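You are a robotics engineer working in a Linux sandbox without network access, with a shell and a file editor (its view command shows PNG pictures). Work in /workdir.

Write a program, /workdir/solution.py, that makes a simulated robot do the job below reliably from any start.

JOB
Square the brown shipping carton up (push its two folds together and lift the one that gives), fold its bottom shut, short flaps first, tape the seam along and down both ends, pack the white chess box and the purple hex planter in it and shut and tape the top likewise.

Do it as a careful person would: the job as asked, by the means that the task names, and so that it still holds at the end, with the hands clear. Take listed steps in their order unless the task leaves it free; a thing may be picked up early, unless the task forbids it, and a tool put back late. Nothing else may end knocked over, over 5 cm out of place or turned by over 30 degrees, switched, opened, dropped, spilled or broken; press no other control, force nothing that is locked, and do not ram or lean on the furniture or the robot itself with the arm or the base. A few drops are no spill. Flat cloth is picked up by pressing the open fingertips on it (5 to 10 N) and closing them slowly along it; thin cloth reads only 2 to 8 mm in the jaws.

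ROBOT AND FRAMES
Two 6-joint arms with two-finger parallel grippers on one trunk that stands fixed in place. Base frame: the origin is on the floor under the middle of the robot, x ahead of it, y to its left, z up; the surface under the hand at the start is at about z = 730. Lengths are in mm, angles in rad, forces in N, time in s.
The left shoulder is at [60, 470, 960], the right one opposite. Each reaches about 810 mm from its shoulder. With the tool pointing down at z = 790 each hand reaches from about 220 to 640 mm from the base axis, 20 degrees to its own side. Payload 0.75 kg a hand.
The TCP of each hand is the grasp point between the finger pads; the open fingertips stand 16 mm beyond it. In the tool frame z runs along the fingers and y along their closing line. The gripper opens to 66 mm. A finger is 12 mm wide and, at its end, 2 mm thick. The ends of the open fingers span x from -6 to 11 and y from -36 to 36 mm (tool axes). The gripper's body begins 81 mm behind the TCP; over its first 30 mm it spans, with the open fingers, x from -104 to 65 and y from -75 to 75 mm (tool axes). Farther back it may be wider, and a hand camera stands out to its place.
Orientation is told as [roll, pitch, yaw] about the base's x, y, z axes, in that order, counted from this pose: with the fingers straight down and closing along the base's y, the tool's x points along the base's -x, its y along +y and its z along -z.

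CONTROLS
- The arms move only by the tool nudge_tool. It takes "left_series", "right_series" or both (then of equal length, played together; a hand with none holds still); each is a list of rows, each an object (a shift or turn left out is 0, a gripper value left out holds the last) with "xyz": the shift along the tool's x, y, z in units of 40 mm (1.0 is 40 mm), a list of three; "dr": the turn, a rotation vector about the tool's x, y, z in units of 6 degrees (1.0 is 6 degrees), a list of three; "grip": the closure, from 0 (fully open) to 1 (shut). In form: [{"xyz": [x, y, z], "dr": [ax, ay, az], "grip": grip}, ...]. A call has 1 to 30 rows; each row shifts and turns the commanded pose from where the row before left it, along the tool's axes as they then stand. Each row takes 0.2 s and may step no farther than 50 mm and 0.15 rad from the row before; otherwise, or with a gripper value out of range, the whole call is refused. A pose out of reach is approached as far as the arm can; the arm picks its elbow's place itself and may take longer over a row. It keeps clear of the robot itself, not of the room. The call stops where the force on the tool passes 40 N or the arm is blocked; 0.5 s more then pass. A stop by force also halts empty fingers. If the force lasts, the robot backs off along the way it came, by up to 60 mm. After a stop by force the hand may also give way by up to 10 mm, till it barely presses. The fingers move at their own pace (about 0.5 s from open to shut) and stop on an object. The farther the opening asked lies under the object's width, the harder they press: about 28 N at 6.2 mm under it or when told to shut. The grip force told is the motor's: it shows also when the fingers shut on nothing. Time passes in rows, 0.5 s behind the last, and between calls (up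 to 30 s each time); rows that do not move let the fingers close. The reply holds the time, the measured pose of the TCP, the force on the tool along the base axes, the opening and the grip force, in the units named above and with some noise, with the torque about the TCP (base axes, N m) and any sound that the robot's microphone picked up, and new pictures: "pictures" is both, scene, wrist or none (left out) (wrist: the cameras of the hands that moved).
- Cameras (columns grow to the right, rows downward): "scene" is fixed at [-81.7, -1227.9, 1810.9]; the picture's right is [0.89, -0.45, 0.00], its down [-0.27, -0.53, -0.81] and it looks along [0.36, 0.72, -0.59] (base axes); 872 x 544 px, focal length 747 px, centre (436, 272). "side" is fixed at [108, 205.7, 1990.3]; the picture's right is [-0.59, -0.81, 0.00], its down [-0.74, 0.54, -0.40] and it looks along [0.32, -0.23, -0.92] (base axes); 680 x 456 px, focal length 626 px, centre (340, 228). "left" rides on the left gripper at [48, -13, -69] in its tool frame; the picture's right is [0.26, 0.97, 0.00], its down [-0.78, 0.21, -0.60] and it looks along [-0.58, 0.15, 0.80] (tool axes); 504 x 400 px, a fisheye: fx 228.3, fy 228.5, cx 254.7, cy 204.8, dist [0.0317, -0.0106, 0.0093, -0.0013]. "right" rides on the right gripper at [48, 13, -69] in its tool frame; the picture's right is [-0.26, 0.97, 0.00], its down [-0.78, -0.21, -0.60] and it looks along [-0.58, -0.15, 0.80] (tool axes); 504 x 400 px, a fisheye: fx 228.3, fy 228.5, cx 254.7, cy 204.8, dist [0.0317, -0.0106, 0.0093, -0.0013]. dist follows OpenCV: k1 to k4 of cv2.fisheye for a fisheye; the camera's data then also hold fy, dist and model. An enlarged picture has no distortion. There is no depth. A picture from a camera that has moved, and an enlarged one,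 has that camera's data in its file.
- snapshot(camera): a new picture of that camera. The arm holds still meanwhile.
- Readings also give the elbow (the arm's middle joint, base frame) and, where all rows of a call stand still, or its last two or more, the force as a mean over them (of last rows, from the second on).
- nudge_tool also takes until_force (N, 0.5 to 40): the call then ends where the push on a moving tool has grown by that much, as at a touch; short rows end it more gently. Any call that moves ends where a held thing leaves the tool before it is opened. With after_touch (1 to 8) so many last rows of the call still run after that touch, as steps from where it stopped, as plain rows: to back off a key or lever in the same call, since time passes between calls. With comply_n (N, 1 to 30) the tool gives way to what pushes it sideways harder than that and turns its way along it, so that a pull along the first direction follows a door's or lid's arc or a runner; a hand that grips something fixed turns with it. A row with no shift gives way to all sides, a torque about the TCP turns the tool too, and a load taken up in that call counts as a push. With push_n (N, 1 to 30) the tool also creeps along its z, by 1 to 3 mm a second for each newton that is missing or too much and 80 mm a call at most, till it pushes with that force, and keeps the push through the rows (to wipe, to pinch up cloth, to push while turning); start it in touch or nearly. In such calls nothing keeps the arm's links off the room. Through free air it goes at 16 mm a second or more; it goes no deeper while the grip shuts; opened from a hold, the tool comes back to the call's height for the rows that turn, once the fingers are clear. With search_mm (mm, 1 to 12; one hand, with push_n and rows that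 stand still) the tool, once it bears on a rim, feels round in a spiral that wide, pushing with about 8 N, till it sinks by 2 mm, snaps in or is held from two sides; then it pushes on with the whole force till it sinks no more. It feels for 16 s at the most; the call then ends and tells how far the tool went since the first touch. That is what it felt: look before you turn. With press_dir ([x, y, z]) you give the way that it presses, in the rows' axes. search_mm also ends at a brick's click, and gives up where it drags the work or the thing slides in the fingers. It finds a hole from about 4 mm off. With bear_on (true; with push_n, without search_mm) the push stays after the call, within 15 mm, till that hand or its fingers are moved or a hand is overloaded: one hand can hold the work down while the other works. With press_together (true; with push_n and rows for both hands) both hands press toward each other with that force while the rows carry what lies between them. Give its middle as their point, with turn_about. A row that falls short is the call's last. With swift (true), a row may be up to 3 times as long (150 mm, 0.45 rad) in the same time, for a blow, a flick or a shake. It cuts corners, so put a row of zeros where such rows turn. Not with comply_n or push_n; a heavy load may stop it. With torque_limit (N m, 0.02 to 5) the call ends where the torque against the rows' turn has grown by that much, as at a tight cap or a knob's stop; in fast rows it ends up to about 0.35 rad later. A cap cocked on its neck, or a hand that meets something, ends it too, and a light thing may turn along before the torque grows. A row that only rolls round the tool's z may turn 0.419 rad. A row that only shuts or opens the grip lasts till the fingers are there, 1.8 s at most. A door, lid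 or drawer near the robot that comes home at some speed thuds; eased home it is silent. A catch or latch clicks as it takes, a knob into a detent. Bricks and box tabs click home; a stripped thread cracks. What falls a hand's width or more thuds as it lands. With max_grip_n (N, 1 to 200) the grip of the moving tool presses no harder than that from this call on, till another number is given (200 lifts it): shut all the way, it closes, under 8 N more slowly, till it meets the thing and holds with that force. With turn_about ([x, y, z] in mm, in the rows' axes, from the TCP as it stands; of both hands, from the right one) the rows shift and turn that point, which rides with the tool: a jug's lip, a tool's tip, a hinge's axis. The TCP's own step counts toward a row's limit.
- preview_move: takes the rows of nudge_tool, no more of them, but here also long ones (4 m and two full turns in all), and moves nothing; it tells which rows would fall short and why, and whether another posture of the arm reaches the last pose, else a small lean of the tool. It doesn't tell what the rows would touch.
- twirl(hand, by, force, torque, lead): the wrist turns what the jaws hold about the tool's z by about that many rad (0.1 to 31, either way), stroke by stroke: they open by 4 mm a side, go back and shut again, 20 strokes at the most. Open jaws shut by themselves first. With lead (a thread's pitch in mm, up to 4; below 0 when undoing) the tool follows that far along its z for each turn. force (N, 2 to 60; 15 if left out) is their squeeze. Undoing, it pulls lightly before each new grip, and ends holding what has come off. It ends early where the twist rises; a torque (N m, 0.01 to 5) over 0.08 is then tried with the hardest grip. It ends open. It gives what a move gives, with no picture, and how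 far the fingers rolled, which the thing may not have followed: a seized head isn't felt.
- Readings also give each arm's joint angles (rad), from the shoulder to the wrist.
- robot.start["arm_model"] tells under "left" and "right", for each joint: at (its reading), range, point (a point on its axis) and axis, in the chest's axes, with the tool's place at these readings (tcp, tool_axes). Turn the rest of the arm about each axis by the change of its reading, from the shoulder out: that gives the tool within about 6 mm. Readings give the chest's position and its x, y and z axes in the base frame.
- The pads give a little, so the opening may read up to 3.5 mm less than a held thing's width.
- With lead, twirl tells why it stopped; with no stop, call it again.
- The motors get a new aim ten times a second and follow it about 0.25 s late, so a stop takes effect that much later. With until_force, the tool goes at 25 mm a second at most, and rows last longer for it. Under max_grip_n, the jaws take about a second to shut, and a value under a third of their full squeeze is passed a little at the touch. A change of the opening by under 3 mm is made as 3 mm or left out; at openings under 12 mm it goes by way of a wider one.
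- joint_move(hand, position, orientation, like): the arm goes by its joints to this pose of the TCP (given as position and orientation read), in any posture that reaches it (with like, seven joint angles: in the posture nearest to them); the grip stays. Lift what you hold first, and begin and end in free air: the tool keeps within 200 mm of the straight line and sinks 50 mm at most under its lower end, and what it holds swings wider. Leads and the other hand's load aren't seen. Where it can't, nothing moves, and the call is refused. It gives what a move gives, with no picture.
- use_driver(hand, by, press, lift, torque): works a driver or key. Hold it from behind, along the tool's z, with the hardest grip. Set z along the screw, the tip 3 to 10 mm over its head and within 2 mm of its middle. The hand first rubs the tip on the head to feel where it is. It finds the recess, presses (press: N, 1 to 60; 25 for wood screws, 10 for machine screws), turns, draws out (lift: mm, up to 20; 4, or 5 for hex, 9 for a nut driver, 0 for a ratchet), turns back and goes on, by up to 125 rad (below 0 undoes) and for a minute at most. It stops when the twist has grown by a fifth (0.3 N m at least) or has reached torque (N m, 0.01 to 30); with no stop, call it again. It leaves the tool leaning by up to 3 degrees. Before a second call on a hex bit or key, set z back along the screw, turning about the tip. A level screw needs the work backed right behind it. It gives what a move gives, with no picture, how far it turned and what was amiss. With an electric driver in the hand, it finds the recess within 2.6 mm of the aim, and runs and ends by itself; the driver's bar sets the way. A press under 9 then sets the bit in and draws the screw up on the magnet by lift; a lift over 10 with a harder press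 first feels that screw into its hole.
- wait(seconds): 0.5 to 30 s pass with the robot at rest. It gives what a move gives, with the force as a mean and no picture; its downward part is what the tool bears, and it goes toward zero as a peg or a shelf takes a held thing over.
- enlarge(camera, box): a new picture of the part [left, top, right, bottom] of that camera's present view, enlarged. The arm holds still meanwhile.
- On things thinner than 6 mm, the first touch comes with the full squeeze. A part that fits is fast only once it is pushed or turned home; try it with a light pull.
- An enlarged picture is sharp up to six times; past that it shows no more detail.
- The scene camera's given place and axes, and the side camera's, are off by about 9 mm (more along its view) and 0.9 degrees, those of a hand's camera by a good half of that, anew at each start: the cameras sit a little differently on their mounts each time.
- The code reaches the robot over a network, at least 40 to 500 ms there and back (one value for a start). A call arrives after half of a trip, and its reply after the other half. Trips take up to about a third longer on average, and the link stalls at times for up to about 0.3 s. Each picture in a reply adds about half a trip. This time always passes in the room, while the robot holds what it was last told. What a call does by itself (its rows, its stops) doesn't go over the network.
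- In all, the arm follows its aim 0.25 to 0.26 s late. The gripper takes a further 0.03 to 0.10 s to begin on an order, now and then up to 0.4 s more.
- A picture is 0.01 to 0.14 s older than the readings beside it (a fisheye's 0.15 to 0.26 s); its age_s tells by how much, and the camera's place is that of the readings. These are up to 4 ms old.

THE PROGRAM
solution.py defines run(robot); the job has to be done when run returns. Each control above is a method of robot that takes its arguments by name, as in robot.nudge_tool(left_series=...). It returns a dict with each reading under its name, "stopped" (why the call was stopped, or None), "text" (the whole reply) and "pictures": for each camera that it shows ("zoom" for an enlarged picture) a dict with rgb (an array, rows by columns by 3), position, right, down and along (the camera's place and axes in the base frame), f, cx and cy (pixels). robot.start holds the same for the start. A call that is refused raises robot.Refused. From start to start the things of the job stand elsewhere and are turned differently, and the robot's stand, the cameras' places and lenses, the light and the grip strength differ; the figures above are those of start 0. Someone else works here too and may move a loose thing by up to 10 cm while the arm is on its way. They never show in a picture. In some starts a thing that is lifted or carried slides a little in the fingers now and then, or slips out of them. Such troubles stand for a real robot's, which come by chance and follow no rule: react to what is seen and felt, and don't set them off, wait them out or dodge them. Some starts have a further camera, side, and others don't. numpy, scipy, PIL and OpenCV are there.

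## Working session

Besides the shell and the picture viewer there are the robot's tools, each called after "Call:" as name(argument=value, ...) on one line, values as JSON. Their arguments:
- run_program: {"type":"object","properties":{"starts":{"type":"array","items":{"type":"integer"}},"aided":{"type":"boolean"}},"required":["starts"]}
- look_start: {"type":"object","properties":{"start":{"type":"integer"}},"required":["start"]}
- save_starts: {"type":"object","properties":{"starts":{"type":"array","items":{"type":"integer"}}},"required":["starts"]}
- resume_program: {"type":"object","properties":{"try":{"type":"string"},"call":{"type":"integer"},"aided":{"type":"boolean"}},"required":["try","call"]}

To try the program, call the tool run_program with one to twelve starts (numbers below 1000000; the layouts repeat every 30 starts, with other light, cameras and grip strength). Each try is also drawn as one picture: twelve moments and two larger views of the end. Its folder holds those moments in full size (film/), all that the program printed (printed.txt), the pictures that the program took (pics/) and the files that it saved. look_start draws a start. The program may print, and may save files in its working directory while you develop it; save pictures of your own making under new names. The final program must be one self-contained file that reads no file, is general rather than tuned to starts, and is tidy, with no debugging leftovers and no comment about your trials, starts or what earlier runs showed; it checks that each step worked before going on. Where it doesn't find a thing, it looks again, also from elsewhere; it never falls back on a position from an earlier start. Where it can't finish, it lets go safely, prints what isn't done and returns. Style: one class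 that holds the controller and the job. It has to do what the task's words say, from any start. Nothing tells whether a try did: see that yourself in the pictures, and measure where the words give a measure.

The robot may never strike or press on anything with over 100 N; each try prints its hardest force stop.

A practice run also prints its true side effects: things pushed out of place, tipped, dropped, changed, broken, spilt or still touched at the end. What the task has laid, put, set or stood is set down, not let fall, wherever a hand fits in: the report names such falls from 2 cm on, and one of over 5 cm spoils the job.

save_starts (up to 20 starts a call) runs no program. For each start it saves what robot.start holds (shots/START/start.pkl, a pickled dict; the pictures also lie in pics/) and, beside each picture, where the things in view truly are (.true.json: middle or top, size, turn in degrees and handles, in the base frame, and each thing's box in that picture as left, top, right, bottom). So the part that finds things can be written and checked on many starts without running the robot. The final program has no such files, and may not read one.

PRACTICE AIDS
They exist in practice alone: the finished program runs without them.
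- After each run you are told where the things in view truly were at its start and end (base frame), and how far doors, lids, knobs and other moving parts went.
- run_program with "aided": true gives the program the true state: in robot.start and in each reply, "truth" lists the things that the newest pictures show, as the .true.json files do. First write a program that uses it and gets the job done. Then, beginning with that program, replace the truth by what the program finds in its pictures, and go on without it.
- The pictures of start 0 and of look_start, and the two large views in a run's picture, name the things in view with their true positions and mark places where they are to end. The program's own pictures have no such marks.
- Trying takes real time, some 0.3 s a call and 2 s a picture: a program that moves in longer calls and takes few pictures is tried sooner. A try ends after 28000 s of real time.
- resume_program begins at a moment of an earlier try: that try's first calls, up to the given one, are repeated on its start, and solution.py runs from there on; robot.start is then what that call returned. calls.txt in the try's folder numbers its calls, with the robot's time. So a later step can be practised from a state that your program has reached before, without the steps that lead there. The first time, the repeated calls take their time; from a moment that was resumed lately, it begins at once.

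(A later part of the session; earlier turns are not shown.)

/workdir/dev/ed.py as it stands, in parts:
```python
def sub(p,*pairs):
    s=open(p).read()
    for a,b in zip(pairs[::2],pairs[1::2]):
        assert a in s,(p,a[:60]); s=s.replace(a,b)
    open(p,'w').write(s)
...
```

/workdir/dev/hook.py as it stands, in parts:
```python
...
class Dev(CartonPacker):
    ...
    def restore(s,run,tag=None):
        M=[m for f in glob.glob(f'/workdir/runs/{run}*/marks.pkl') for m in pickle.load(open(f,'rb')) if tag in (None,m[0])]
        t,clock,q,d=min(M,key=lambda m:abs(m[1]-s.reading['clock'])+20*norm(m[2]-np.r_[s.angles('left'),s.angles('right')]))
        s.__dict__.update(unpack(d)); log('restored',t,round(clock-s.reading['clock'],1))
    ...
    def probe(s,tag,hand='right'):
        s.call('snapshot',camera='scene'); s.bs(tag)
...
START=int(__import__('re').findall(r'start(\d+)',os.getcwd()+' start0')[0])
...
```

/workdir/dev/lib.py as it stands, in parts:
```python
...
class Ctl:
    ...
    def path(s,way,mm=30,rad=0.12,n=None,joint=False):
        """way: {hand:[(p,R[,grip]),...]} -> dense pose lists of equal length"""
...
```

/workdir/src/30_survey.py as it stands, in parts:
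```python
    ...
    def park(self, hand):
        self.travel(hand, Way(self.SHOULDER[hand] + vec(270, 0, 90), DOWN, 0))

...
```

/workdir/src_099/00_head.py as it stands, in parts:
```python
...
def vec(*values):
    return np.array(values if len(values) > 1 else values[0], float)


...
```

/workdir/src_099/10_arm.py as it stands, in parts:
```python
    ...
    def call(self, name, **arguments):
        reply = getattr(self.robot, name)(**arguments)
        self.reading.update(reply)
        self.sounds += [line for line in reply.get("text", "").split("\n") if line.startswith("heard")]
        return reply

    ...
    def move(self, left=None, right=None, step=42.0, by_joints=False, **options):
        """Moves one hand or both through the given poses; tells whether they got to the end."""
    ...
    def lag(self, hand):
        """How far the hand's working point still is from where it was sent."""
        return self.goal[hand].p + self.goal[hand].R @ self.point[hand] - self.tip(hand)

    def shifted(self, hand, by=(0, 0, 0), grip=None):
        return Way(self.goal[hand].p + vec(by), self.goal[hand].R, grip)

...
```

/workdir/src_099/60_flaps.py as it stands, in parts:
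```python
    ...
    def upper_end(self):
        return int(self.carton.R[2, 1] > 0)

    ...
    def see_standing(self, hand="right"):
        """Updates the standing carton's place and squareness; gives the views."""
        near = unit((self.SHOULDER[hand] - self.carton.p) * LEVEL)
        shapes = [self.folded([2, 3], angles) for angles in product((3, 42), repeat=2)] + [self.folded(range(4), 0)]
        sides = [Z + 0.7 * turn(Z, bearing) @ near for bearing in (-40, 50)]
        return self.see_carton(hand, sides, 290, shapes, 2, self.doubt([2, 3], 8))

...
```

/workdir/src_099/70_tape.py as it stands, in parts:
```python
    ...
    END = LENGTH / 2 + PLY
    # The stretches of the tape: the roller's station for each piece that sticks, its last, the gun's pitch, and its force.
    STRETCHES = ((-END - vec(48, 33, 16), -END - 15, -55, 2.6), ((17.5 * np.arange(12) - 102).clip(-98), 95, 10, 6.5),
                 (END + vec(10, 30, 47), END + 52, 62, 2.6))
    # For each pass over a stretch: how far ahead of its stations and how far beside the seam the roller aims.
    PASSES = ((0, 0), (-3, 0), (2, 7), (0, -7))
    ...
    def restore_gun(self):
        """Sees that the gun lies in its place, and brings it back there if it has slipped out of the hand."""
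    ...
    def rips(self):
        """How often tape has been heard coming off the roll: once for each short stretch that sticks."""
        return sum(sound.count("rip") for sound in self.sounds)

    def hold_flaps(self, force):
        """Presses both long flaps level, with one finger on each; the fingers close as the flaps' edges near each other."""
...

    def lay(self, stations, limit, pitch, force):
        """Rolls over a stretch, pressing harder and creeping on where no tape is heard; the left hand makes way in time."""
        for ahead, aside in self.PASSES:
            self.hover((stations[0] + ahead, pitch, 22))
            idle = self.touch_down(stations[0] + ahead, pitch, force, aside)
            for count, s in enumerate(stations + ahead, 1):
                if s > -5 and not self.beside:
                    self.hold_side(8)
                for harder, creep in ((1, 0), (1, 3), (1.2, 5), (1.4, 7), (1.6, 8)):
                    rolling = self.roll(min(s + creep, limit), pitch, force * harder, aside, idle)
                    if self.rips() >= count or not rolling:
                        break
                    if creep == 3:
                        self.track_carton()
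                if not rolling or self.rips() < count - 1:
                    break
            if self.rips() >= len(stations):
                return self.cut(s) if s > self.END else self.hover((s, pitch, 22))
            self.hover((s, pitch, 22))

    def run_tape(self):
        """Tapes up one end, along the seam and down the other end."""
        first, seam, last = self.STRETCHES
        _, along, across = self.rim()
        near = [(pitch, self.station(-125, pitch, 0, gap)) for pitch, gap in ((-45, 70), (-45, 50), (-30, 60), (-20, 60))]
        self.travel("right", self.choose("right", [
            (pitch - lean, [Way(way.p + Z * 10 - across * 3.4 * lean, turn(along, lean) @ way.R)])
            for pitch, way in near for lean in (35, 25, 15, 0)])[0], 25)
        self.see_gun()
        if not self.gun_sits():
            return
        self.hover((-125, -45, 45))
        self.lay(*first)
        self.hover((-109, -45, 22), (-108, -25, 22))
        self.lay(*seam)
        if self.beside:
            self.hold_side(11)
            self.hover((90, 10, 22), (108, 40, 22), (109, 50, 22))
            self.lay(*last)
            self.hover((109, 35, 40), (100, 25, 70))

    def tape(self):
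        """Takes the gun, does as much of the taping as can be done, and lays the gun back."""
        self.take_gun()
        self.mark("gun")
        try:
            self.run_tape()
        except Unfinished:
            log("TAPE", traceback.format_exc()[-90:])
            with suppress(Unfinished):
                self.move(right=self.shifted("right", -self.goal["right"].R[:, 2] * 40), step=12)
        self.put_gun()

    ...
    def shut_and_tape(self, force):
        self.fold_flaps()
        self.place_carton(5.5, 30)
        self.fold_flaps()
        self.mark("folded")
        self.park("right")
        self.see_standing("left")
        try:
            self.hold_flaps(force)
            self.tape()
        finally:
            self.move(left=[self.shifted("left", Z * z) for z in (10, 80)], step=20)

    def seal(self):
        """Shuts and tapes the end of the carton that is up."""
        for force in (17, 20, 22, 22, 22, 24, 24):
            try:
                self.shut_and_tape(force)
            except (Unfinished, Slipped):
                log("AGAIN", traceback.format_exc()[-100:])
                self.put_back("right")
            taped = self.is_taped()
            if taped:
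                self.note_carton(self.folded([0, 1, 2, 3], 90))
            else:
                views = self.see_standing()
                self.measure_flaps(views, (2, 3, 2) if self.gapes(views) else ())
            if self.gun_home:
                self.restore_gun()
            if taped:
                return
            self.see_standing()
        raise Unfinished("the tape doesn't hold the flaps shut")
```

```bash
cd /workdir && cat > tests/t.py <<'EOF'
def fine(s,tag):
    s.call('snapshot',camera='scene'); T=s.truth
    log(tag,[T[k+' top']['now'] for k in ('left','right','front','back')],'lag',I(s.lag('left')),I(s.lag('right')),'R',s.rips())
def test(c):
    c.restore('098_start%d'%START,'folded')
    c.park('right'); c.see_standing('left'); c.sounds=[]
    Dev.roller=lambda s,tag='': fine(s,tag)
    a,b,d=c.STRETCHES; Dev.STRETCHES=(a,(*b[:3],4.0),d)
    c.hold_flaps(11); fine(c,'held')
    c.tape(); fine(c,'taped')
    c.move(left=[c.shifted("left", Z * z) for z in (10, 80)], step=20); fine(c,'free')
EOF
tools/build tests/t.py; grep -n "def gapes" -A22 src/*.py | cut -d- -f2- | cut -c1-170
```

```text
2210 solution.py
src/60_flaps.py:37:    def gapes(self, views):
38-        """Whether the carton's dark inside shows beside the seam."""
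39-        middle, along, across = self.rim()
40-        spots = [middle + Z * self.PLY + vec(list(product(*offsets))) @ vec(along, across)
41-                 for offsets in (((-20, 0, 20), (-16, -9, 9, 16)), ((-80, -55, 55, 80), (-50, -25, 25, 50)))]
42-        shades = []
43-        for view in views:
44-            gap, card = (self.pick(view.colour, pixels).mean(1)[weights > 0]
45-                         for pixels, weights in (self.sighting(view, points) for points in spots))
46-            if len(gap) > 2 and len(card) > 2:
47-                shades.append(np.sort(gap)[1] - np.median(card))
48-        log("   shades", np.round(shades, 2))
49-        return sum(shades) < -0.5 * len(shades)
50-
51-    def fold(self, wall, path):
52-        """Runs a finger's back over a flap's edge and follows it inward.
53-
54-        The path gives that finger's tip: how far inward of and above the crease, its tilt, the grip's closure,
55-        and the force with which it presses down so that the carton doesn't slide.
56-        """
57-        middle, out, _, half = self.hinges(self.carton)[wall]
58-        crease = middle + Z * half - out * self.PLY / 2
59-
```

Call:
resume_program(try="098_start47", call=586, aided=true)

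```text
start 47: the program ran to its end; ended at 1111 s after 208 calls; force stops 0; side effects: none; picture: runs/105_start47/film.png
truly, at the start (base frame, mm): white chess box middle [508.0, 19.0, 749.0], turned -64.0 degrees; brown shipping carton inside top [409.0, -140.0, 803.0], turned -136.0 degrees; purple hex planter middle [421.0, 165.0, 751.0], turned 65.0 degrees; brown shipping carton back top flap middle [400.0, -332.0, 741.0], turned to 0.0 degrees (shut 90.0, open 0.0); brown shipping carton right top flap middle [373.0, -353.0, 734.0], turned to -0.0 degrees (shut 90.0, open 0.0); brown shipping carton back wall middle [340.0, -270.0, 741.0], turned to 178.0 degrees (shut 90.0, open 0.0); brown shipping carton front top flap middle [500.0, -234.0, 732.0], turned to 0.0 degrees (shut 90.0, open 0.0); brown shipping carton right wall middle [315.0, -295.0, 734.0], turned to 2.0 degrees (shut 90.0, open 0.0); brown shipping carton left top flap middle [523.0, -206.0, 738.0], turned to 0.0 degrees (shut 90.0, open 0.0); brown shipping carton left wall middle [465.0, -147.0, 738.0], turned to 2.0 degrees (shut 90.0, open 0.0); brown shipping carton left bottom flap middle [407.0, -89.0, 738.0], turned to 0.0 degrees (shut 90.0, open 0.0); brown shipping carton back bottom flap middle [280.0, -208.0, 741.0], turned to 0.0 degrees (shut 90.0, open 0.0); brown shipping carton right bottom flap middle [257.0, -236.0, 734.0], turned to -0.0 degrees (shut 90.0, open 0.0); brown shipping carton front bottom flap middle [379.0, -110.0, 732.0], turned to 0.0 degrees (shut 90.0, open 0.0); blue tape gun middle [652.0, -583.0, 759.0], turned 7.0 degrees; carton leaflet middle [824.0, -250.0, 863.0], turned -90.0 degrees
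truly, at the end (base frame, mm): brown shipping carton middle [402.0, -92.0, 782.0], turned -45.0 degrees; white chess box middle [362.0, -141.0, 753.0], turned 46.0 degrees; brown shipping carton inside top [351.0, -142.0, 738.0], turned -45.0 degrees; purple hex planter middle [373.0, -120.0, 793.0], turned -162.0 degrees; brown shipping carton left top flap middle [304.0, -93.0, 825.0], turned to 95.9 degrees (shut 90.0, open 0.0); brown shipping carton front top flap middle [377.0, -117.0, 833.0], turned to 90.5 degrees (shut 90.0, open 0.0); blue tape gun middle [658.0, -584.0, 759.0], turned 7.0 degrees; brown shipping carton back top flap middle [330.0, -172.0, 833.0], turned to 90.1 degrees (shut 90.0, open 0.0); brown shipping carton left wall middle [278.0, -69.0, 782.0], turned to 87.3 degrees (shut 90.0, open 0.0); brown shipping carton right top flap middle [403.0, -196.0, 827.0], turned to 93.6 degrees (shut 90.0, open 0.0); brown shipping carton back wall middle [305.0, -198.0, 782.0], turned to 92.7 degrees (shut 90.0, open 0.0); brown shipping carton front bottom flap middle [377.0, -117.0, 732.0], turned to 90.0 degrees (shut 90.0, open 0.0); brown shipping carton back bottom flap middle [330.0, -172.0, 732.0], turned to 90.0 degrees (shut 90.0, open 0.0); brown shipping carton right wall middle [429.0, -220.0, 782.0], turned to 87.3 degrees (shut 90.0, open 0.0); brown shipping carton right bottom flap middle [403.0, -196.0, 737.0], turned to 92.5 degrees (shut 90.0, open 0.0); carton leaflet middle [824.0, -250.0, 863.0], turned -90.0 degrees
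truly, parts that move: brown shipping carton back top flap turns from 90 (shut) to 0 (open) degrees: 0 at the start, 0 to 90.3 on the way, 90.1 at the end; brown shipping carton right top flap turns from 90 (shut) to 0 (open) degrees: -0 at the start, -0 to 93.7 on the way, 93.6 at the end; brown shipping carton back wall turns from 90 (shut) to 0 (open) degrees: 178 at the start, 92.7 to 178 on the way, 92.7 at the end; brown shipping carton front top flap turns from 90 (shut) to 0 (open) degrees: 0 at the start, 0 to 90.5 on the way, 90.5 at the end; brown shipping carton right wall turns from 90 (shut) to 0 (open) degrees: 2 at the start, 2 to 87.3 on the way, 87.3 at the end; brown shipping carton left top flap turns from 90 (shut) to 0 (open) degrees: 0 at the start, 0 to 96 on the way, 95.9 at the end; brown shipping carton left wall turns from 90 (shut) to 0 (open) degrees: 2 at the start, 2 to 87.3 on the way, 87.3 at the end; brown shipping carton left bottom flap turns from 90 (shut) to 0 (open) degrees: 0 at the start, 0 to 92.2 on the way, 92.2 at the end
```

```bash
cd /workdir && tools/s 105 47 '.' 120 | grep -v "carton\|gun\|locate" | cut -c1-90
```

```text
# 105_start47
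restored folded -0.1
[596 910.6] held w87 B[92 93 90 90] T[94 94 90 90] c(353,-144,782) |l p(310,-102,852) lag(
   shades [-0.06 -0.02]
held [93.5, 93.7, 90.4, 89.8] lag (2,-4,-2) (-1,2,0) R 0
touch [93.5, 93.6, 90.4, 89.8] lag (2,-3,-2) (-5,2,5) R 0
-157 [93.5, 93.6, 90.4, 89.8] lag (2,-3,-2) (-5,0,3) R 1
-157 [93.5, 93.6, 90.4, 89.8] lag (2,-3,-2) (-4,1,1) R 1
-157 [93.5, 93.6, 90.4, 89.8] lag (2,-3,-2) (-5,2,0) R 2
-142 [93.5, 93.6, 90.4, 89.8] lag (2,-3,-2) (-2,5,1) R 3
-125 [93.5, 93.6, 90.4, 89.8] lag (2,-3,-2) (-3,5,0) R 4
touch [93.5, 93.6, 90.5, 90.3] lag (0,-3,-2) (-3,-3,-3) R 1
-98 [93.5, 93.6, 90.5, 90.3] lag (0,-3,-2) (-3,-3,-3) R 1
-98 [95.0, 93.6, 90.5, 90.3] lag (0,-4,-2) (0,-2,-2) R 1
-98 [95.1, 93.6, 90.5, 90.3] lag (0,-4,-2) (0,-2,-3) R 1
-84 [95.3, 93.6, 90.5, 90.3] lag (0,-4,-2) (1,4,-3) R 1
-82 [95.4, 93.6, 90.5, 90.3] lag (0,-4,-2) (2,2,-3) R 2
-67 [95.5, 93.6, 90.5, 90.3] lag (0,-4,-2) (2,-1,-3) R 3
-50 [95.6, 93.6, 90.5, 90.2] lag (0,-4,-2) (0,2,-3) R 3
-46 [95.7, 93.6, 90.5, 90.2] lag (0,-4,-2) (0,2,-3) R 4
-32 [95.8, 93.6, 90.5, 90.2] lag (0,-4,-2) (0,1,-3) R 5
-14 [95.9, 93.6, 90.5, 90.2] lag (0,-4,-2) (-3,-1,-3) R 5
-12 [96.0, 93.6, 90.5, 90.2] lag (0,-4,-2) (-2,-3,-3) R 6
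3 [96.0, 93.6, 90.5, 90.2] lag (1,-1,-4) (0,-4,-3) R 7
20 [96.0, 93.6, 90.5, 90.2] lag (1,-1,-4) (1,0,-3) R 8
38 [96.0, 93.6, 90.5, 90.2] lag (1,-1,-3) (0,2,-3) R 9
56 [96.0, 93.6, 90.5, 90.2] lag (1,-1,-3) (-1,0,-3) R 10
73 [96.0, 93.6, 90.5, 90.2] lag (0,-1,-3) (-2,0,-3) R 11
90 [96.0, 93.6, 90.5, 90.2] lag (0,-1,-3) (0,-1,-4) R 12
touch [96.0, 93.6, 90.5, 90.2] lag (-2,-3,-4) (3,-2,-1) R 0
119 [96.0, 93.6, 90.5, 90.2] lag (-2,-3,-4) (1,-1,-5) R 1
119 [96.0, 93.6, 90.5, 90.2] lag (-2,-3,-4) (0,1,-5) R 1
119 [96.0, 93.6, 90.5, 90.2] lag (-1,-2,-4) (1,-1,-3) R 1
139 [96.0, 93.6, 90.5, 90.2] lag (-1,-2,-4) (0,-3,-2) R 2
156 [96.0, 93.6, 90.5, 90.2] lag (-1,-2,-3) (1,-2,-1) R 3
    heard: snap t=1088.6
taped [96.0, 93.6, 90.5, 90.1] lag (-2,-2,-4) (-3,1,4) R 5
free [95.9, 93.6, 90.5, 90.1] lag (3,3,4) (-1,1,5) R 5
[793 1110.9] end (real 353)
```

```bash
cd /workdir && cat dev/ed.py && grep -n "def upper_end" -A4 src/*.py && cat tests/drop.py && cat tests/all.py && cat tools/sum
```

```text
def sub(p,*pairs):
    s=open(p).read()
    for a,b in zip(pairs[::2],pairs[1::2]):
        assert a in s,(p,a[:60]); s=s.replace(a,b)
    open(p,'w').write(s)
def between(p,a,b,new):
    s=open(p).read(); i=s.index(a); j=s.index(b,i) if b else len(s); open(p,'w').write(s[:i]+new+s[j:])
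src/60_flaps.py:4:    def upper_end(self):
src/60_flaps.py-5-        return int(self.carton.R[2, 1] > 0)
src/60_flaps.py-6-
src/60_flaps.py-7-    def rim(self):
src/60_flaps.py-8-        """The middle of the standing carton's rim, and the ways along its seam (to the left) and across it."""

def gunst(c,tag):
    t=c.truth['blue tape gun']; log(f"[{c.n} t={c.reading['clock']:.0f}] ## {tag} gun{I(A(t['centre']))} yaw{t['yaw']:.0f} tilt{t.get('tilt',0):.0f}")
def gprobe(c,tag,hand='right'): c.call('snapshot',camera='scene'); gunst(c,tag+f" w{c.width('right'):.0f}")
turn0=turn; FLIP=[0]
def turn(axis,deg): return turn0(axis,-deg if FLIP[0] and deg==45 and sys._getframe(1).f_code.co_name=='fetch_gun' else deg)
def test(c):
    for step in (c.take_stock,c.lay_out,c.square,c.stand_up,c.fold_flaps): step()
    c.mark('folded'); c.park('left')
    Dev.probe=gprobe; gunst(c,'first')
    for k in range(4):
        FLIP[0]=0
        with suppress(Slipped):
            c.take_gun()
            w=c.station(-125,-45,0,50); _,along,across=c.rim(); lean=(35,10,25,35)[k]
            w=Way(w.p+Z*10-across*(120,150,180,200)[k],turn(along,lean)@w.R)
            if k==3: w=Way(vec(520,-450,960),turn(Y,30)@turn(X,-100)@c.gun.R)
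            if c.margin('right',[w])<.05: w=Way(vec(480,-420,1000),turn(Z,45)@turn(Y,88)@c.gun.R)
            c.travel('right',w,25)
            c.move(right=c.goal['right']._replace(grip=0)); c.move(right=c.shifted('right',-w.R[:,2]*25)); c.move(right=c.goal['right']._replace(grip=1))
        c.probe('dropped'); c.mark('drop'); FLIP[0]=k<3
        c.restore_gun(); c.probe('restored')
        c.see_standing()
def test(c):
    c.run()
#!/usr/bin/env python3
"""one compact paragraph per start of a run"""
import sys,glob,re,os
for d in sorted(glob.glob(f'/workdir/runs/{sys.argv[1]}_start*'),key=lambda d:int(d.split('start')[-1])):
    if len(sys.argv)>2 and d.split('start')[-1] not in sys.argv[2:]: continue
    out=[]; R=None
    L=open(d+'/log.txt').read().split('\n') if os.path.exists(d+'/log.txt') else []
    for i,l in enumerate(L):
        m=re.search(r' R(\d+)\??$',l)
        if m and not l.startswith('touch'): R=(R[0]+1,m[1]) if R else (1,m[1]); continue
        if R and (l.startswith('touch') or '====' in l or ' tape [' in l): out.append(f'R{R[1]}/{R[0]}'); R=None
        if m:=re.search(r'\[(\d+) t=(\d+).*==== (\w+)',l): out.append(f"<{m[3].replace('step','')}@{m[1]}>" if m[3].startswith('step') else f'{m[3][:2]}@{m[1]}')
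        elif m:=re.search(r'lifted (-?[\d.]+) w(-?\d+)',l): out.append('L'+m[1]+'>'+m[2])
        elif m:=re.search(r'parted +carton ([\d.]+)/.*? w(-?\d+)',l): out.append('p'+m[1]+'/'+m[2])
        elif 'ADRIFT' in l or 'ASIDE' in l or 'AGAIN' in l: out.append(l.strip()[:12])
        elif l.startswith('RuntimeError'): out.append('!!'+l[14:60])
        elif m:=re.search(r'\] held .*?([BT]\[[^\]]*\]) (T\[[^\]]*\])',l): out.append('held'+(m[1] if not any('held' in o and 'B' in o for o in out) or '<5' not in ' '.join(out) else m[2]))
        elif m:=re.search(r'\] folded (\d)',l): out.append('f'+m[1])
        elif m:=re.search(r'STOP t=(\d+).*?\): (.{22})',l): out.append(f'STOP{m[1]}({m[2]})')
        elif 'STOP' in l or 'SLIP' in l or 'reach' in l or 'fell short' in l: out.append(l.strip()[:70])
        elif 'heard' in l and 'snap' not in l: out.append(l.strip()[7:50])
        elif 'snap' in l: out.append('snap')
        elif 'locate' in l and 'False' in l: out.append('no-'+l.split()[1])
        elif ' tape [' in l: out.append('tape%.1f'%min(map(float,re.findall(r'-?\d+\.?\d*',l))))
        elif re.search(r'Error|Refused',l): out.append('!!'+l[:140])
        elif m:=re.search(r't=(\d+).*\] end',l): out.append('end'+m[1])
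    print(d.split('start')[-1]+':',' '.join(out))
    p=d+'/printed.txt'
    if os.path.exists(p): print('    ',open(p).read().strip()[-200:].replace('\n',' | '))
```

```bash
cd /workdir && python - <<'EOF'
import sys; sys.path.insert(0,'dev')
from ed import sub
sub('src/70_tape.py',
'''    # The stretches of the tape: the roller's station for each piece that sticks, its last, the gun's pitch, and its force.
    STRETCHES = ((-END - vec(48, 33, 16), -END - 15, -55, 2.6), ((17.5 * np.arange(12) - 102).clip(-98), 95, 10, 6.5),
                 (END + vec(10, 30, 47), END + 52, 62, 2.6))
''','''    # The stretches of the tape: the roller's station for each piece that sticks, its last, and the gun's pitch.
    STRETCHES = ((-END - vec(48, 33, 16), -END - 15, -55), ((17.5 * np.arange(12) - 102).clip(-98), 95, 10),
                 (END + vec(10, 30, 47), END + 52, 62))
''',
'''    def lay(self, stations, limit, pitch, force):''','''    def lay(self, stations, limit, pitch, force=2.6):''',
'''    def run_tape(self):
        """Tapes up one end, along the seam and down the other end."""''','''    def run_tape(self, force):
        """Tapes up one end, along the seam with this force, and down the other end."""''',
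'self.lay(*seam)','self.lay(*seam, force)',
'def tape(self):','def tape(self, force):',
'self.run_tape()','self.run_tape(force)',
'            self.tape()\n','            self.tape(min(0.385 * force, 6.5))\n',
'''        """Shuts and tapes the end of the carton that is up."""
        for force in (17, 20, 22, 22, 22, 24, 24):
''','''        """Shuts and tapes the end of the carton that is up; the top first gently, lest its short flaps be pushed in."""
        for force in (12 if self.upper_end() else 17, 20, 22, 22, 22, 24, 24):
''')
EOF
sed -n 1,400p src/40_carry.py
```

```text
    # ------------------------------------------------------------------ taking and carrying

    # The opening at which the fingers hold each thing, and how hard they may press it.
    HOLDS = {"chess box": (51, 18), "planter": (47, 12), "tape gun": (22, 16)}

    @staticmethod
    def holding(place, grip):
        """The hand's pose for a thing in this place; grip is that pose in the thing's axes."""
        return Way(place.p + place.R @ grip.p, place.R @ grip.R)

    def take(self, name, hand, grips, ahead, width=None):
        """Grasps a thing by the best (cost, grip); ahead gives the (cost, poses) that may follow for a place and a grip."""
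        for _ in range(6):
            place = self.places[name]
            plans = []
            for cost, grip in grips:
                way = self.holding(place, grip)
                plans += [(cost + more, [Way(way.p - way.R[:, 2] * 55, way.R, 0), way, *later])
                          for more, later in ahead(place, grip)]
            above, way, *later = self.choose(hand, plans, (name, "table", "back of the table"))
            grip = Way((way.p - place.p) @ place.R, place.R.T @ way.R)
            self.travel(hand, above)
            if not self.locate(name, [self.look(hand)], place.p, known=True):
                self.find(name, hand)
                continue
            now = self.holding(self.places[name], grip)
            if norm(now.p - way.p) > 15 or norm(twist(now.R.T @ way.R)) > 0.15:
                continue
            self.move(**{hand: Way(now.p - now.R[:, 2] * 36, now.R)})
            self.settle(hand)
            if self.move(**{hand: now}, step=12):
                self.grip(hand, 1, self.HOLDS[name][1])
                if abs(self.width(hand) - (width or self.HOLDS[name][0])) < 8:
                    self.bear(name, hand, grip)
                    self.grasps[name], moved = grip, now.p - way.p
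                    return grip, [Way(pose.p + moved, pose.R) for pose in later]
            self.let_go(hand)
            self.find(name, hand)
        raise Unfinished(f"the {name} can't be grasped")

    def bear(self, name, hand, grip):
        """Notes that a thing now rides with a hand."""
        self.things.pop(name, None)
        self.carried[hand] = name
        balls = []
        for part in (part for part in self.SHAPES[name] if part.tint is not None):
            half = part.body.half
            radius, count = np.sort(half)[1] + 3, int(np.ceil(half.max() / np.sort(half)[1]))
            along = part.R[:, half.argmax()] * max(half.max() - radius * 0.7, 0)
            balls += [(*((part.p + along * share - grip.p) @ grip.R), radius)
                      for share in (np.linspace(-1, 1, count) if count > 1 else [0])]
        self.held[hand] = vec(balls)

    def see_held(self, name, hand, view, grip, spread, turns=((0, 0),)):
        """How a thing lies in a hand, where it swivels, twists and slides; None if the picture doesn't show it."""
        camera = self.mount(hand, self.errors[hand][6:])

        def made(x):
            return Way(grip.p + x[:3], spin(np.radians(x[3:])) @ grip.R)

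        def stage(x):
            p, R = made(x)[:2]
            return [(camera, self.placed(name, -p @ R, R.T))]

        found = max((self.fit([view], stage, vec(0, 0, 0, 0, *turned), vec(spread), (32, 24, 16, 10, 6, 4, 3))
                     for turned in turns), key=lambda found: found.count)
        self.last = found
        return made(found.x) if found.share > 0.45 else None

    def emptied(self, hand):
        self.carried[hand], self.held[hand], self.load[hand], self.point[hand] = None, np.zeros((0, 4)), None, self.FINGERTIP

    def check_hands(self):
        """Raises Slipped where the fingers have shut on the thing that they were carrying."""
        for hand, name in self.carried.items():
            if name and self.width(hand) < self.HOLDS[name][0] - 12:
                self.note(name, self.pose(hand)[0] * LEVEL + Z * TABLE, turn(Z, heading(self.places[name].R[:, 0])))
                self.gun_fallen |= name == "tape gun"
                self.emptied(hand)
                log("SLIP", name, self.pose(hand)[0], self.reading["clock"])
                raise Slipped(f"the {name} has slipped out of the {hand} hand")

    def let_go(self, hand, back=55):
        self.emptied(hand)
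        self.grip(hand, 0)
        self.move(**{hand: self.shifted(hand, -self.goal[hand].R[:, 2] * back)}, step=20)

    def put_back(self, hand):
        """Sets what a hand still carries down where it was taken."""
        name = self.carried[hand]
        if name:
            way = self.holding(self.places[name], self.grasps[name])
            with suppress(Slipped):
                self.travel(hand, Way(way.p + Z * 110, way.R), 25)
                self.move(**{hand: way}, step=8)
                self.note(name, *self.places[name][:2])
                self.let_go(hand)

    def clear_table(self):
        """Moves the two things that are to be packed to either side of the room that the hands need."""
        names = sorted(("chess box", "planter"), key=lambda name: self.places[name].p[0])
        self.spots = dict(zip(names, (vec(290, 195, TABLE), vec(510, 195, TABLE))))
        if norm(self.places[names[1]].p - self.spots[names[0]]) < norm(self.places[names[0]].p - self.spots[names[1]]):
            names.reverse()
        for name in names:
            self.set_aside(name)

    def set_aside(self, name):
        """Brings a thing to its spot, where the left hand can take it for packing."""
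        for _ in range(7):
            place = self.places[name]
            if norm(place.p - self.spots[name]) < 25 and (name == "planter" or abs(place.R[0, 0]) < 0.3):
                return
            for means, hand in product((self.shift, self.drag), HANDS):
                try:
                    means(name, hand)
                    if hand == "right":
                        self.park(hand)
                    break
                except Unfinished:
                    log("ASIDE", means.__name__, hand, traceback.format_exc()[-60:])
                    self.put_back(hand)
                    self.park(hand)
        raise Unfinished(f"the {name} can't be moved aside")

    def drag(self, name, hand):
        """Draws a thing that has no room for the fingers beside it toward its spot, by pressing them on its top."""
        top, by = self.places[name].p + Z * 37, 65 * unit(self.spots[name] - self.places[name].p)
        path = ((Z * 45, 0), (Z * 12, 0), (0, 8), (by, 8), (by + Z * 12, 0), (by + Z * 60, 0))
        frames = [(tilt, frame(toward(bearing) * sin(tilt) - Z * cos(tilt), toward(bearing + roll)))
                  for tilt in (0, 15, 30, 42) for bearing in range(0, 360 if tilt else 90, 30) for roll in range(0, 360, 90)]
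        above, near, *pressing = self.choose(
            hand, [(tilt, [self.at_tip(top + shift, R, 1, -Z * force) for shift, force in path]) for tilt, R in frames],
            (name, "table", "back of the table"))
        self.travel(hand, above)
        self.move(**{hand: near}, step=15)
        self.settle(hand)
        self.move(**{hand: pressing}, step=8)
        self.note(name, self.places[name].p + by, self.places[name].R)
        self.find(name, hand)

    def shift(self, name, hand):
        """Carries a thing to its spot close above the table; where that is out of reach, a little toward the middle."""
        spot, obstacle = self.spots[name], self.places["planter" if name == "chess box" else "chess box"].p
        yaws, offsets = ((0, 180), (0, -30, 30)) if name == "chess box" else (range(0, 360, 60), (0,))
        grips = [(abs(tilt) + 3 * abs(lean) + abs(offset) / 2,
                  Way(vec(offset, 0, 29 + abs(lean) / 3), turn(Z, yaw) @ turn(Y, tilt) @ turn(X, lean) @ DOWN))
                 for yaw in yaws for offset in offsets for tilt in range(-48, 49, 12) for lean in range(-20, 21, 10)]

        def ahead(place, grip):
            across = wrap(90 - heading(place.R[:, 0]), 180)
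            turns = (across, across - 180 * np.sign(across)) if name == "chess box" else (0, -40, 40)
            nearer = place.p + 70 * unit(vec(400, 130, TABLE) - place.p)
            for cost, end, by in [(abs(by) / 10, spot, by) for by in turns] + [(300, nearer, 0)]:
                line = place.p + (end - place.p) * np.linspace(0, 1, 7)[:, None]
                lift = Z * (48 if np.linalg.norm(line[1:] - obstacle, axis=1).min() < 95 else 16)
                places = [*(Way(p + lift, turn(Z, by * k / 6) @ place.R) for k, p in enumerate(line)),
                          Way(end + Z, turn(Z, by) @ place.R)]
                yield cost, [self.holding(later, grip) for later in places]

        grip, ways = self.take(name, hand, grips, ahead)
        with suppress(Slipped):
            if self.move(**{hand: ways[:-1]}, step=25):
                self.move(**{hand: ways[-1]}, step=10)
        p, R = self.pose(hand)
        self.note(name, (p - R @ grip.R.T @ grip.p) * LEVEL + Z * TABLE, turn(Z, heading(R @ grip.R[0])))
        self.let_go(hand)
        if not self.locate(name, [self.look(hand)], self.places[name].p):
            self.find(name, hand)
```

```bash
cd /workdir && cat src/80_flip.py src/85_pack.py
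```

```text
    # ------------------------------------------------------------------ turning the carton over

    PACK_PLACE = vec(380, 0, 0)
    DIAGONAL = np.degrees(np.arctan2(WIDTH + 2 * PLY, LENGTH + 2 * PLY))

    def clasp(self, middle, azimuth, roll, force=0, back=0, tilt=23):
        """The open hands astride two opposite corners, rolled about the level diagonal between these (90 to -90)."""
        up = -np.cross(toward(azimuth), Z) * cos(roll) + Z * sin(roll)
        reach = np.hypot(self.LENGTH, self.WIDTH) / 2 + 5.5 - 33 * sin(2 * self.DIAGONAL) + back
        tilt, ways = tilt * sin(roll), {}
        for hand, ahead in zip(HANDS, (-toward(azimuth), toward(azimuth))):
            across = np.cross(ahead, up)
            R = frame(ahead * cos(tilt) - up * sin(tilt), across)
            edge = vec(2.5 + 8.5 * np.clip(tilt / 9, -1, 1), 0, 16)
            ways[hand] = Way(middle - ahead * reach + across * 33 * cos(2 * self.DIAGONAL) - R @ edge, R, 0, ahead * force)
        return ways

    def move_both(self, poses, step):
        return self.move(**{hand: [pose[hand] for pose in poses] for hand in HANDS}, step=step)

    def flip(self, force=11):
        """Clasps the carton between both hands, lifts it, turns it bottom down and sets it down."""
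        self.see_standing()
        self.park("right")
        rim, along, _ = self.rim()
        middle, azimuth = rim - Z * 58, heading(along) - self.DIAGONAL
        for hand in HANDS:
            self.travel(hand, self.clasp(middle + Z * 25, azimuth, 90, back=70, tilt=28)[hand])
        self.move(**self.clasp(middle, azimuth, 90, back=14), step=20)
        for hand in HANDS:
            self.settle(hand)
        self.probe("near")
        self.move(**self.clasp(middle, azimuth, 90), step=6)
        self.probe("touch")
        self.move(**self.clasp(middle, azimuth, 90, force), step=6)
        self.probe("squeezed")
        lifted, end = middle + Z * 25, self.PACK_PLACE + Z * (middle[2] + 25)
        self.move_both([self.clasp(lifted + (end - lifted) * share, azimuth + (90 - azimuth) * share, 90, force)
                        for share in np.linspace(0, 1, 5)], 15)
        self.probe("carried")
        for rolls in np.split(np.arange(82.5, -91, -7.5), 4):
            self.move_both([self.clasp(self.PACK_PLACE + Z * (TABLE + 25 + max(115 * sin(roll), -68 * sin(roll)) + 122 * cos(roll)),
                                       90, roll, force) for roll in rolls], 25)
            self.probe(f"rolled {rolls[-1]}")
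        low = self.PACK_PLACE + Z * (TABLE + 70)
        self.move(**self.clasp(low - Z * 3, 90, -90, force), step=6)
        self.probe("down")
        self.move_both([self.clasp(low, 90, -90, back=back) for back in (0, 45)], 8)
        self.move(**self.clasp(low + Z * 60, 90, -90, back=90, tilt=30))
        self.probe("clear")
        M = turn(Y, 180) @ turn(Z, 90 - azimuth)
        self.note_carton(self.rested(self.carton._replace(p=self.PACK_PLACE, R=M @ self.carton.R)))
        self.park("right")
        self.see_standing("left")

    # ------------------------------------------------------------------ packing

    def packing_grips(self, name):
        """Grips at a thing's top that leave room for the hand, which has to lean to get between the flaps."""
        yaws, offset, height, tilt = (((0, 180), -38, 43, 5) if name == "chess box" else (range(0, 360, 60), 4, 42, 22))
        return [Way(turn(Z, yaw) @ vec(offset, 0, height), turn(Z, yaw) @ turn(Y, tilt) @ turn(Z, 180) @ DOWN) for yaw in yaws]

    def far_side(self):
        """The way from the carton's middle to the long wall that lies away from the left arm."""
        across = self.rim()[2]
        return across * np.sign(across @ (self.carton.p - self.SHOULDER["left"]))

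    def dip(self, from_wall, height, along=0):
        """The left hand's pose over the carton's floor, with its camera side low, this far from the far wall."""
        far = self.far_side()
        return Way(self.carton.p * LEVEL + far * (self.WIDTH / 2 - from_wall) + self.rim()[1] * along + Z * (TABLE + height),
                   frame(far * sin(22) - Z * cos(22), np.cross(Z, far)))

    def see_packed(self, name, guess):
        """Notes where a thing lies in the carton; tells whether the pictures show it there."""
        views = []
        for side in (Z, Z + 0.25 * self.rim()[1], Z - 0.25 * self.rim()[1]):
            views.append(self.peek("left", self.carton.p, side, 230))
            self.note_carton(self.fit_carton(views, self.carton).carton)
            cameras = [self.camera(view.hand, view.q) for view in views]

            def stage(x):
                parts = [part._replace(tint=self.PALE) if part.tint is self.WHITE else part
                         for part in self.placed(name, guess.p + x[:3], turn(Z, x[3]) @ guess.R)]
                return [(camera, parts + hiding(self.things["carton"])) for camera in cameras]

            found = self.fit(views, stage, np.zeros(4), vec(10, 10, 3, 8), (16, 12, 8, 5, 3))
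            log("packed", found.share, found.count, found.x)
            if found.share > 0.5 and found.count > 10:
                self.places[name] = Way(guess.p + found.x[:3], turn(Z, found.x[3]) @ guess.R)
                return True
        return False

    def lift_to_pack(self, name):
        """Takes a thing by its top, in the grip that needs the least turning on the way into the carton."""
        camera_side = heading(-self.far_side())
        grips = [(abs(wrap(heading(self.places[name].R @ grip.R[:, 0]) - camera_side)), grip) for grip in self.packing_grips(name)]
        grip, lifted = self.take(name, "left", grips,
                                 lambda place, grip: [(0, [self.holding(Way(place.p + Z * 50, place.R), grip)])])
        self.move(left=lifted, step=15)
        return grip

    def pack(self, name, floor):
        """Sets a thing down in the middle of the carton, where the short flaps will pass it."""
        self.find(name, "left")
        try:
            grip = self.lift_to_pack(name)
        except Unfinished:
            log("ASIDE", name)
            self.set_aside(name)
            grip = self.lift_to_pack(name)
        self.item(name, "lifted")
        self.travel("left", self.dip(60, 275), 25)
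        view = self.look("left")
        self.note_carton(self.fit_carton([view], self.carton).carton)
        seen = self.see_held(name, "left", view, grip, (4, 1.5, 3, 3, 8, 4))
        log("held", self.last.share, self.last.count, self.last.x)
        grip = seen or grip
        R = self.dip(0, 0).R @ grip.R.T
        corners = self.corners(name, -R @ grip.p, R)
        reach, along = corners @ self.far_side(), -corners.mean(0) @ self.rim()[1]
        from_wall, height = max(reach.max() + 2, 38), max(floor - TABLE - corners[:, 2].min() - 1, 74)
        self.move(left=self.dip(from_wall + 6, 262, along), step=15)
        self.settle("left", 1.5)
        self.item(name, "above")
        self.move(left=[self.dip(from_wall + 6, 185, along), self.dip(from_wall, 148, along)], step=12)
        self.settle("left", 1.5)
        self.item(name, "in")
        self.move(left=self.dip(from_wall, height + 12, along), step=10)
        self.settle("left", 2.5, Z[None])
        self.item(name, "low")
        self.move(left=self.dip(from_wall, height, along), step=4)
        self.item(name, "down")
        p, hand = self.pose("left")
        self.emptied("left")
        self.grip("left", 0)
        self.item(name, "open")
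        self.move(left=self.shifted("left", Z * 130), step=20)
        guess = Way((p - hand @ grip.R.T @ grip.p) * LEVEL + Z * floor, turn(Z, heading(hand @ grip.R[0])))
        self.item(name, "left")
        if not self.see_packed(name, guess):
            raise Unfinished(f"the {name} isn't where it was put")

    def pack_things(self):
        """Lays the chess box across the carton's floor and stands the planter on it."""
        for name, floor in (("chess box", TABLE + 4), ("planter", TABLE + 42)):
            for _ in range(4):
                with suppress(Slipped):
                    self.pack(name, floor)
                    break
            else:
                raise Unfinished(f"the {name} keeps slipping")
            self.mark(name)
        self.park("left")
        self.see_standing()

    def present_top(self):
        """Brings the packed carton back to the gun, with its flaps ready to be folded."""
        self.place_carton()
        self.make_way()
```

```bash
cd /workdir && sed -i 's/FLIP\[0\]=k<3/FLIP[0]=0/' tests/drop.py && python - <<'EOF'
import sys; sys.path.insert(0,'dev')
from ed import sub
sub('tests/drop.py',"        c.restore_gun(); c.probe('restored')\n","        try: c.restore_gun()\n        except Unfinished as e: log('## FAILED',e); break\n        c.probe('restored')\n")
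EOF
tools/build tests/drop.py
```

```text
2224 solution.py
```

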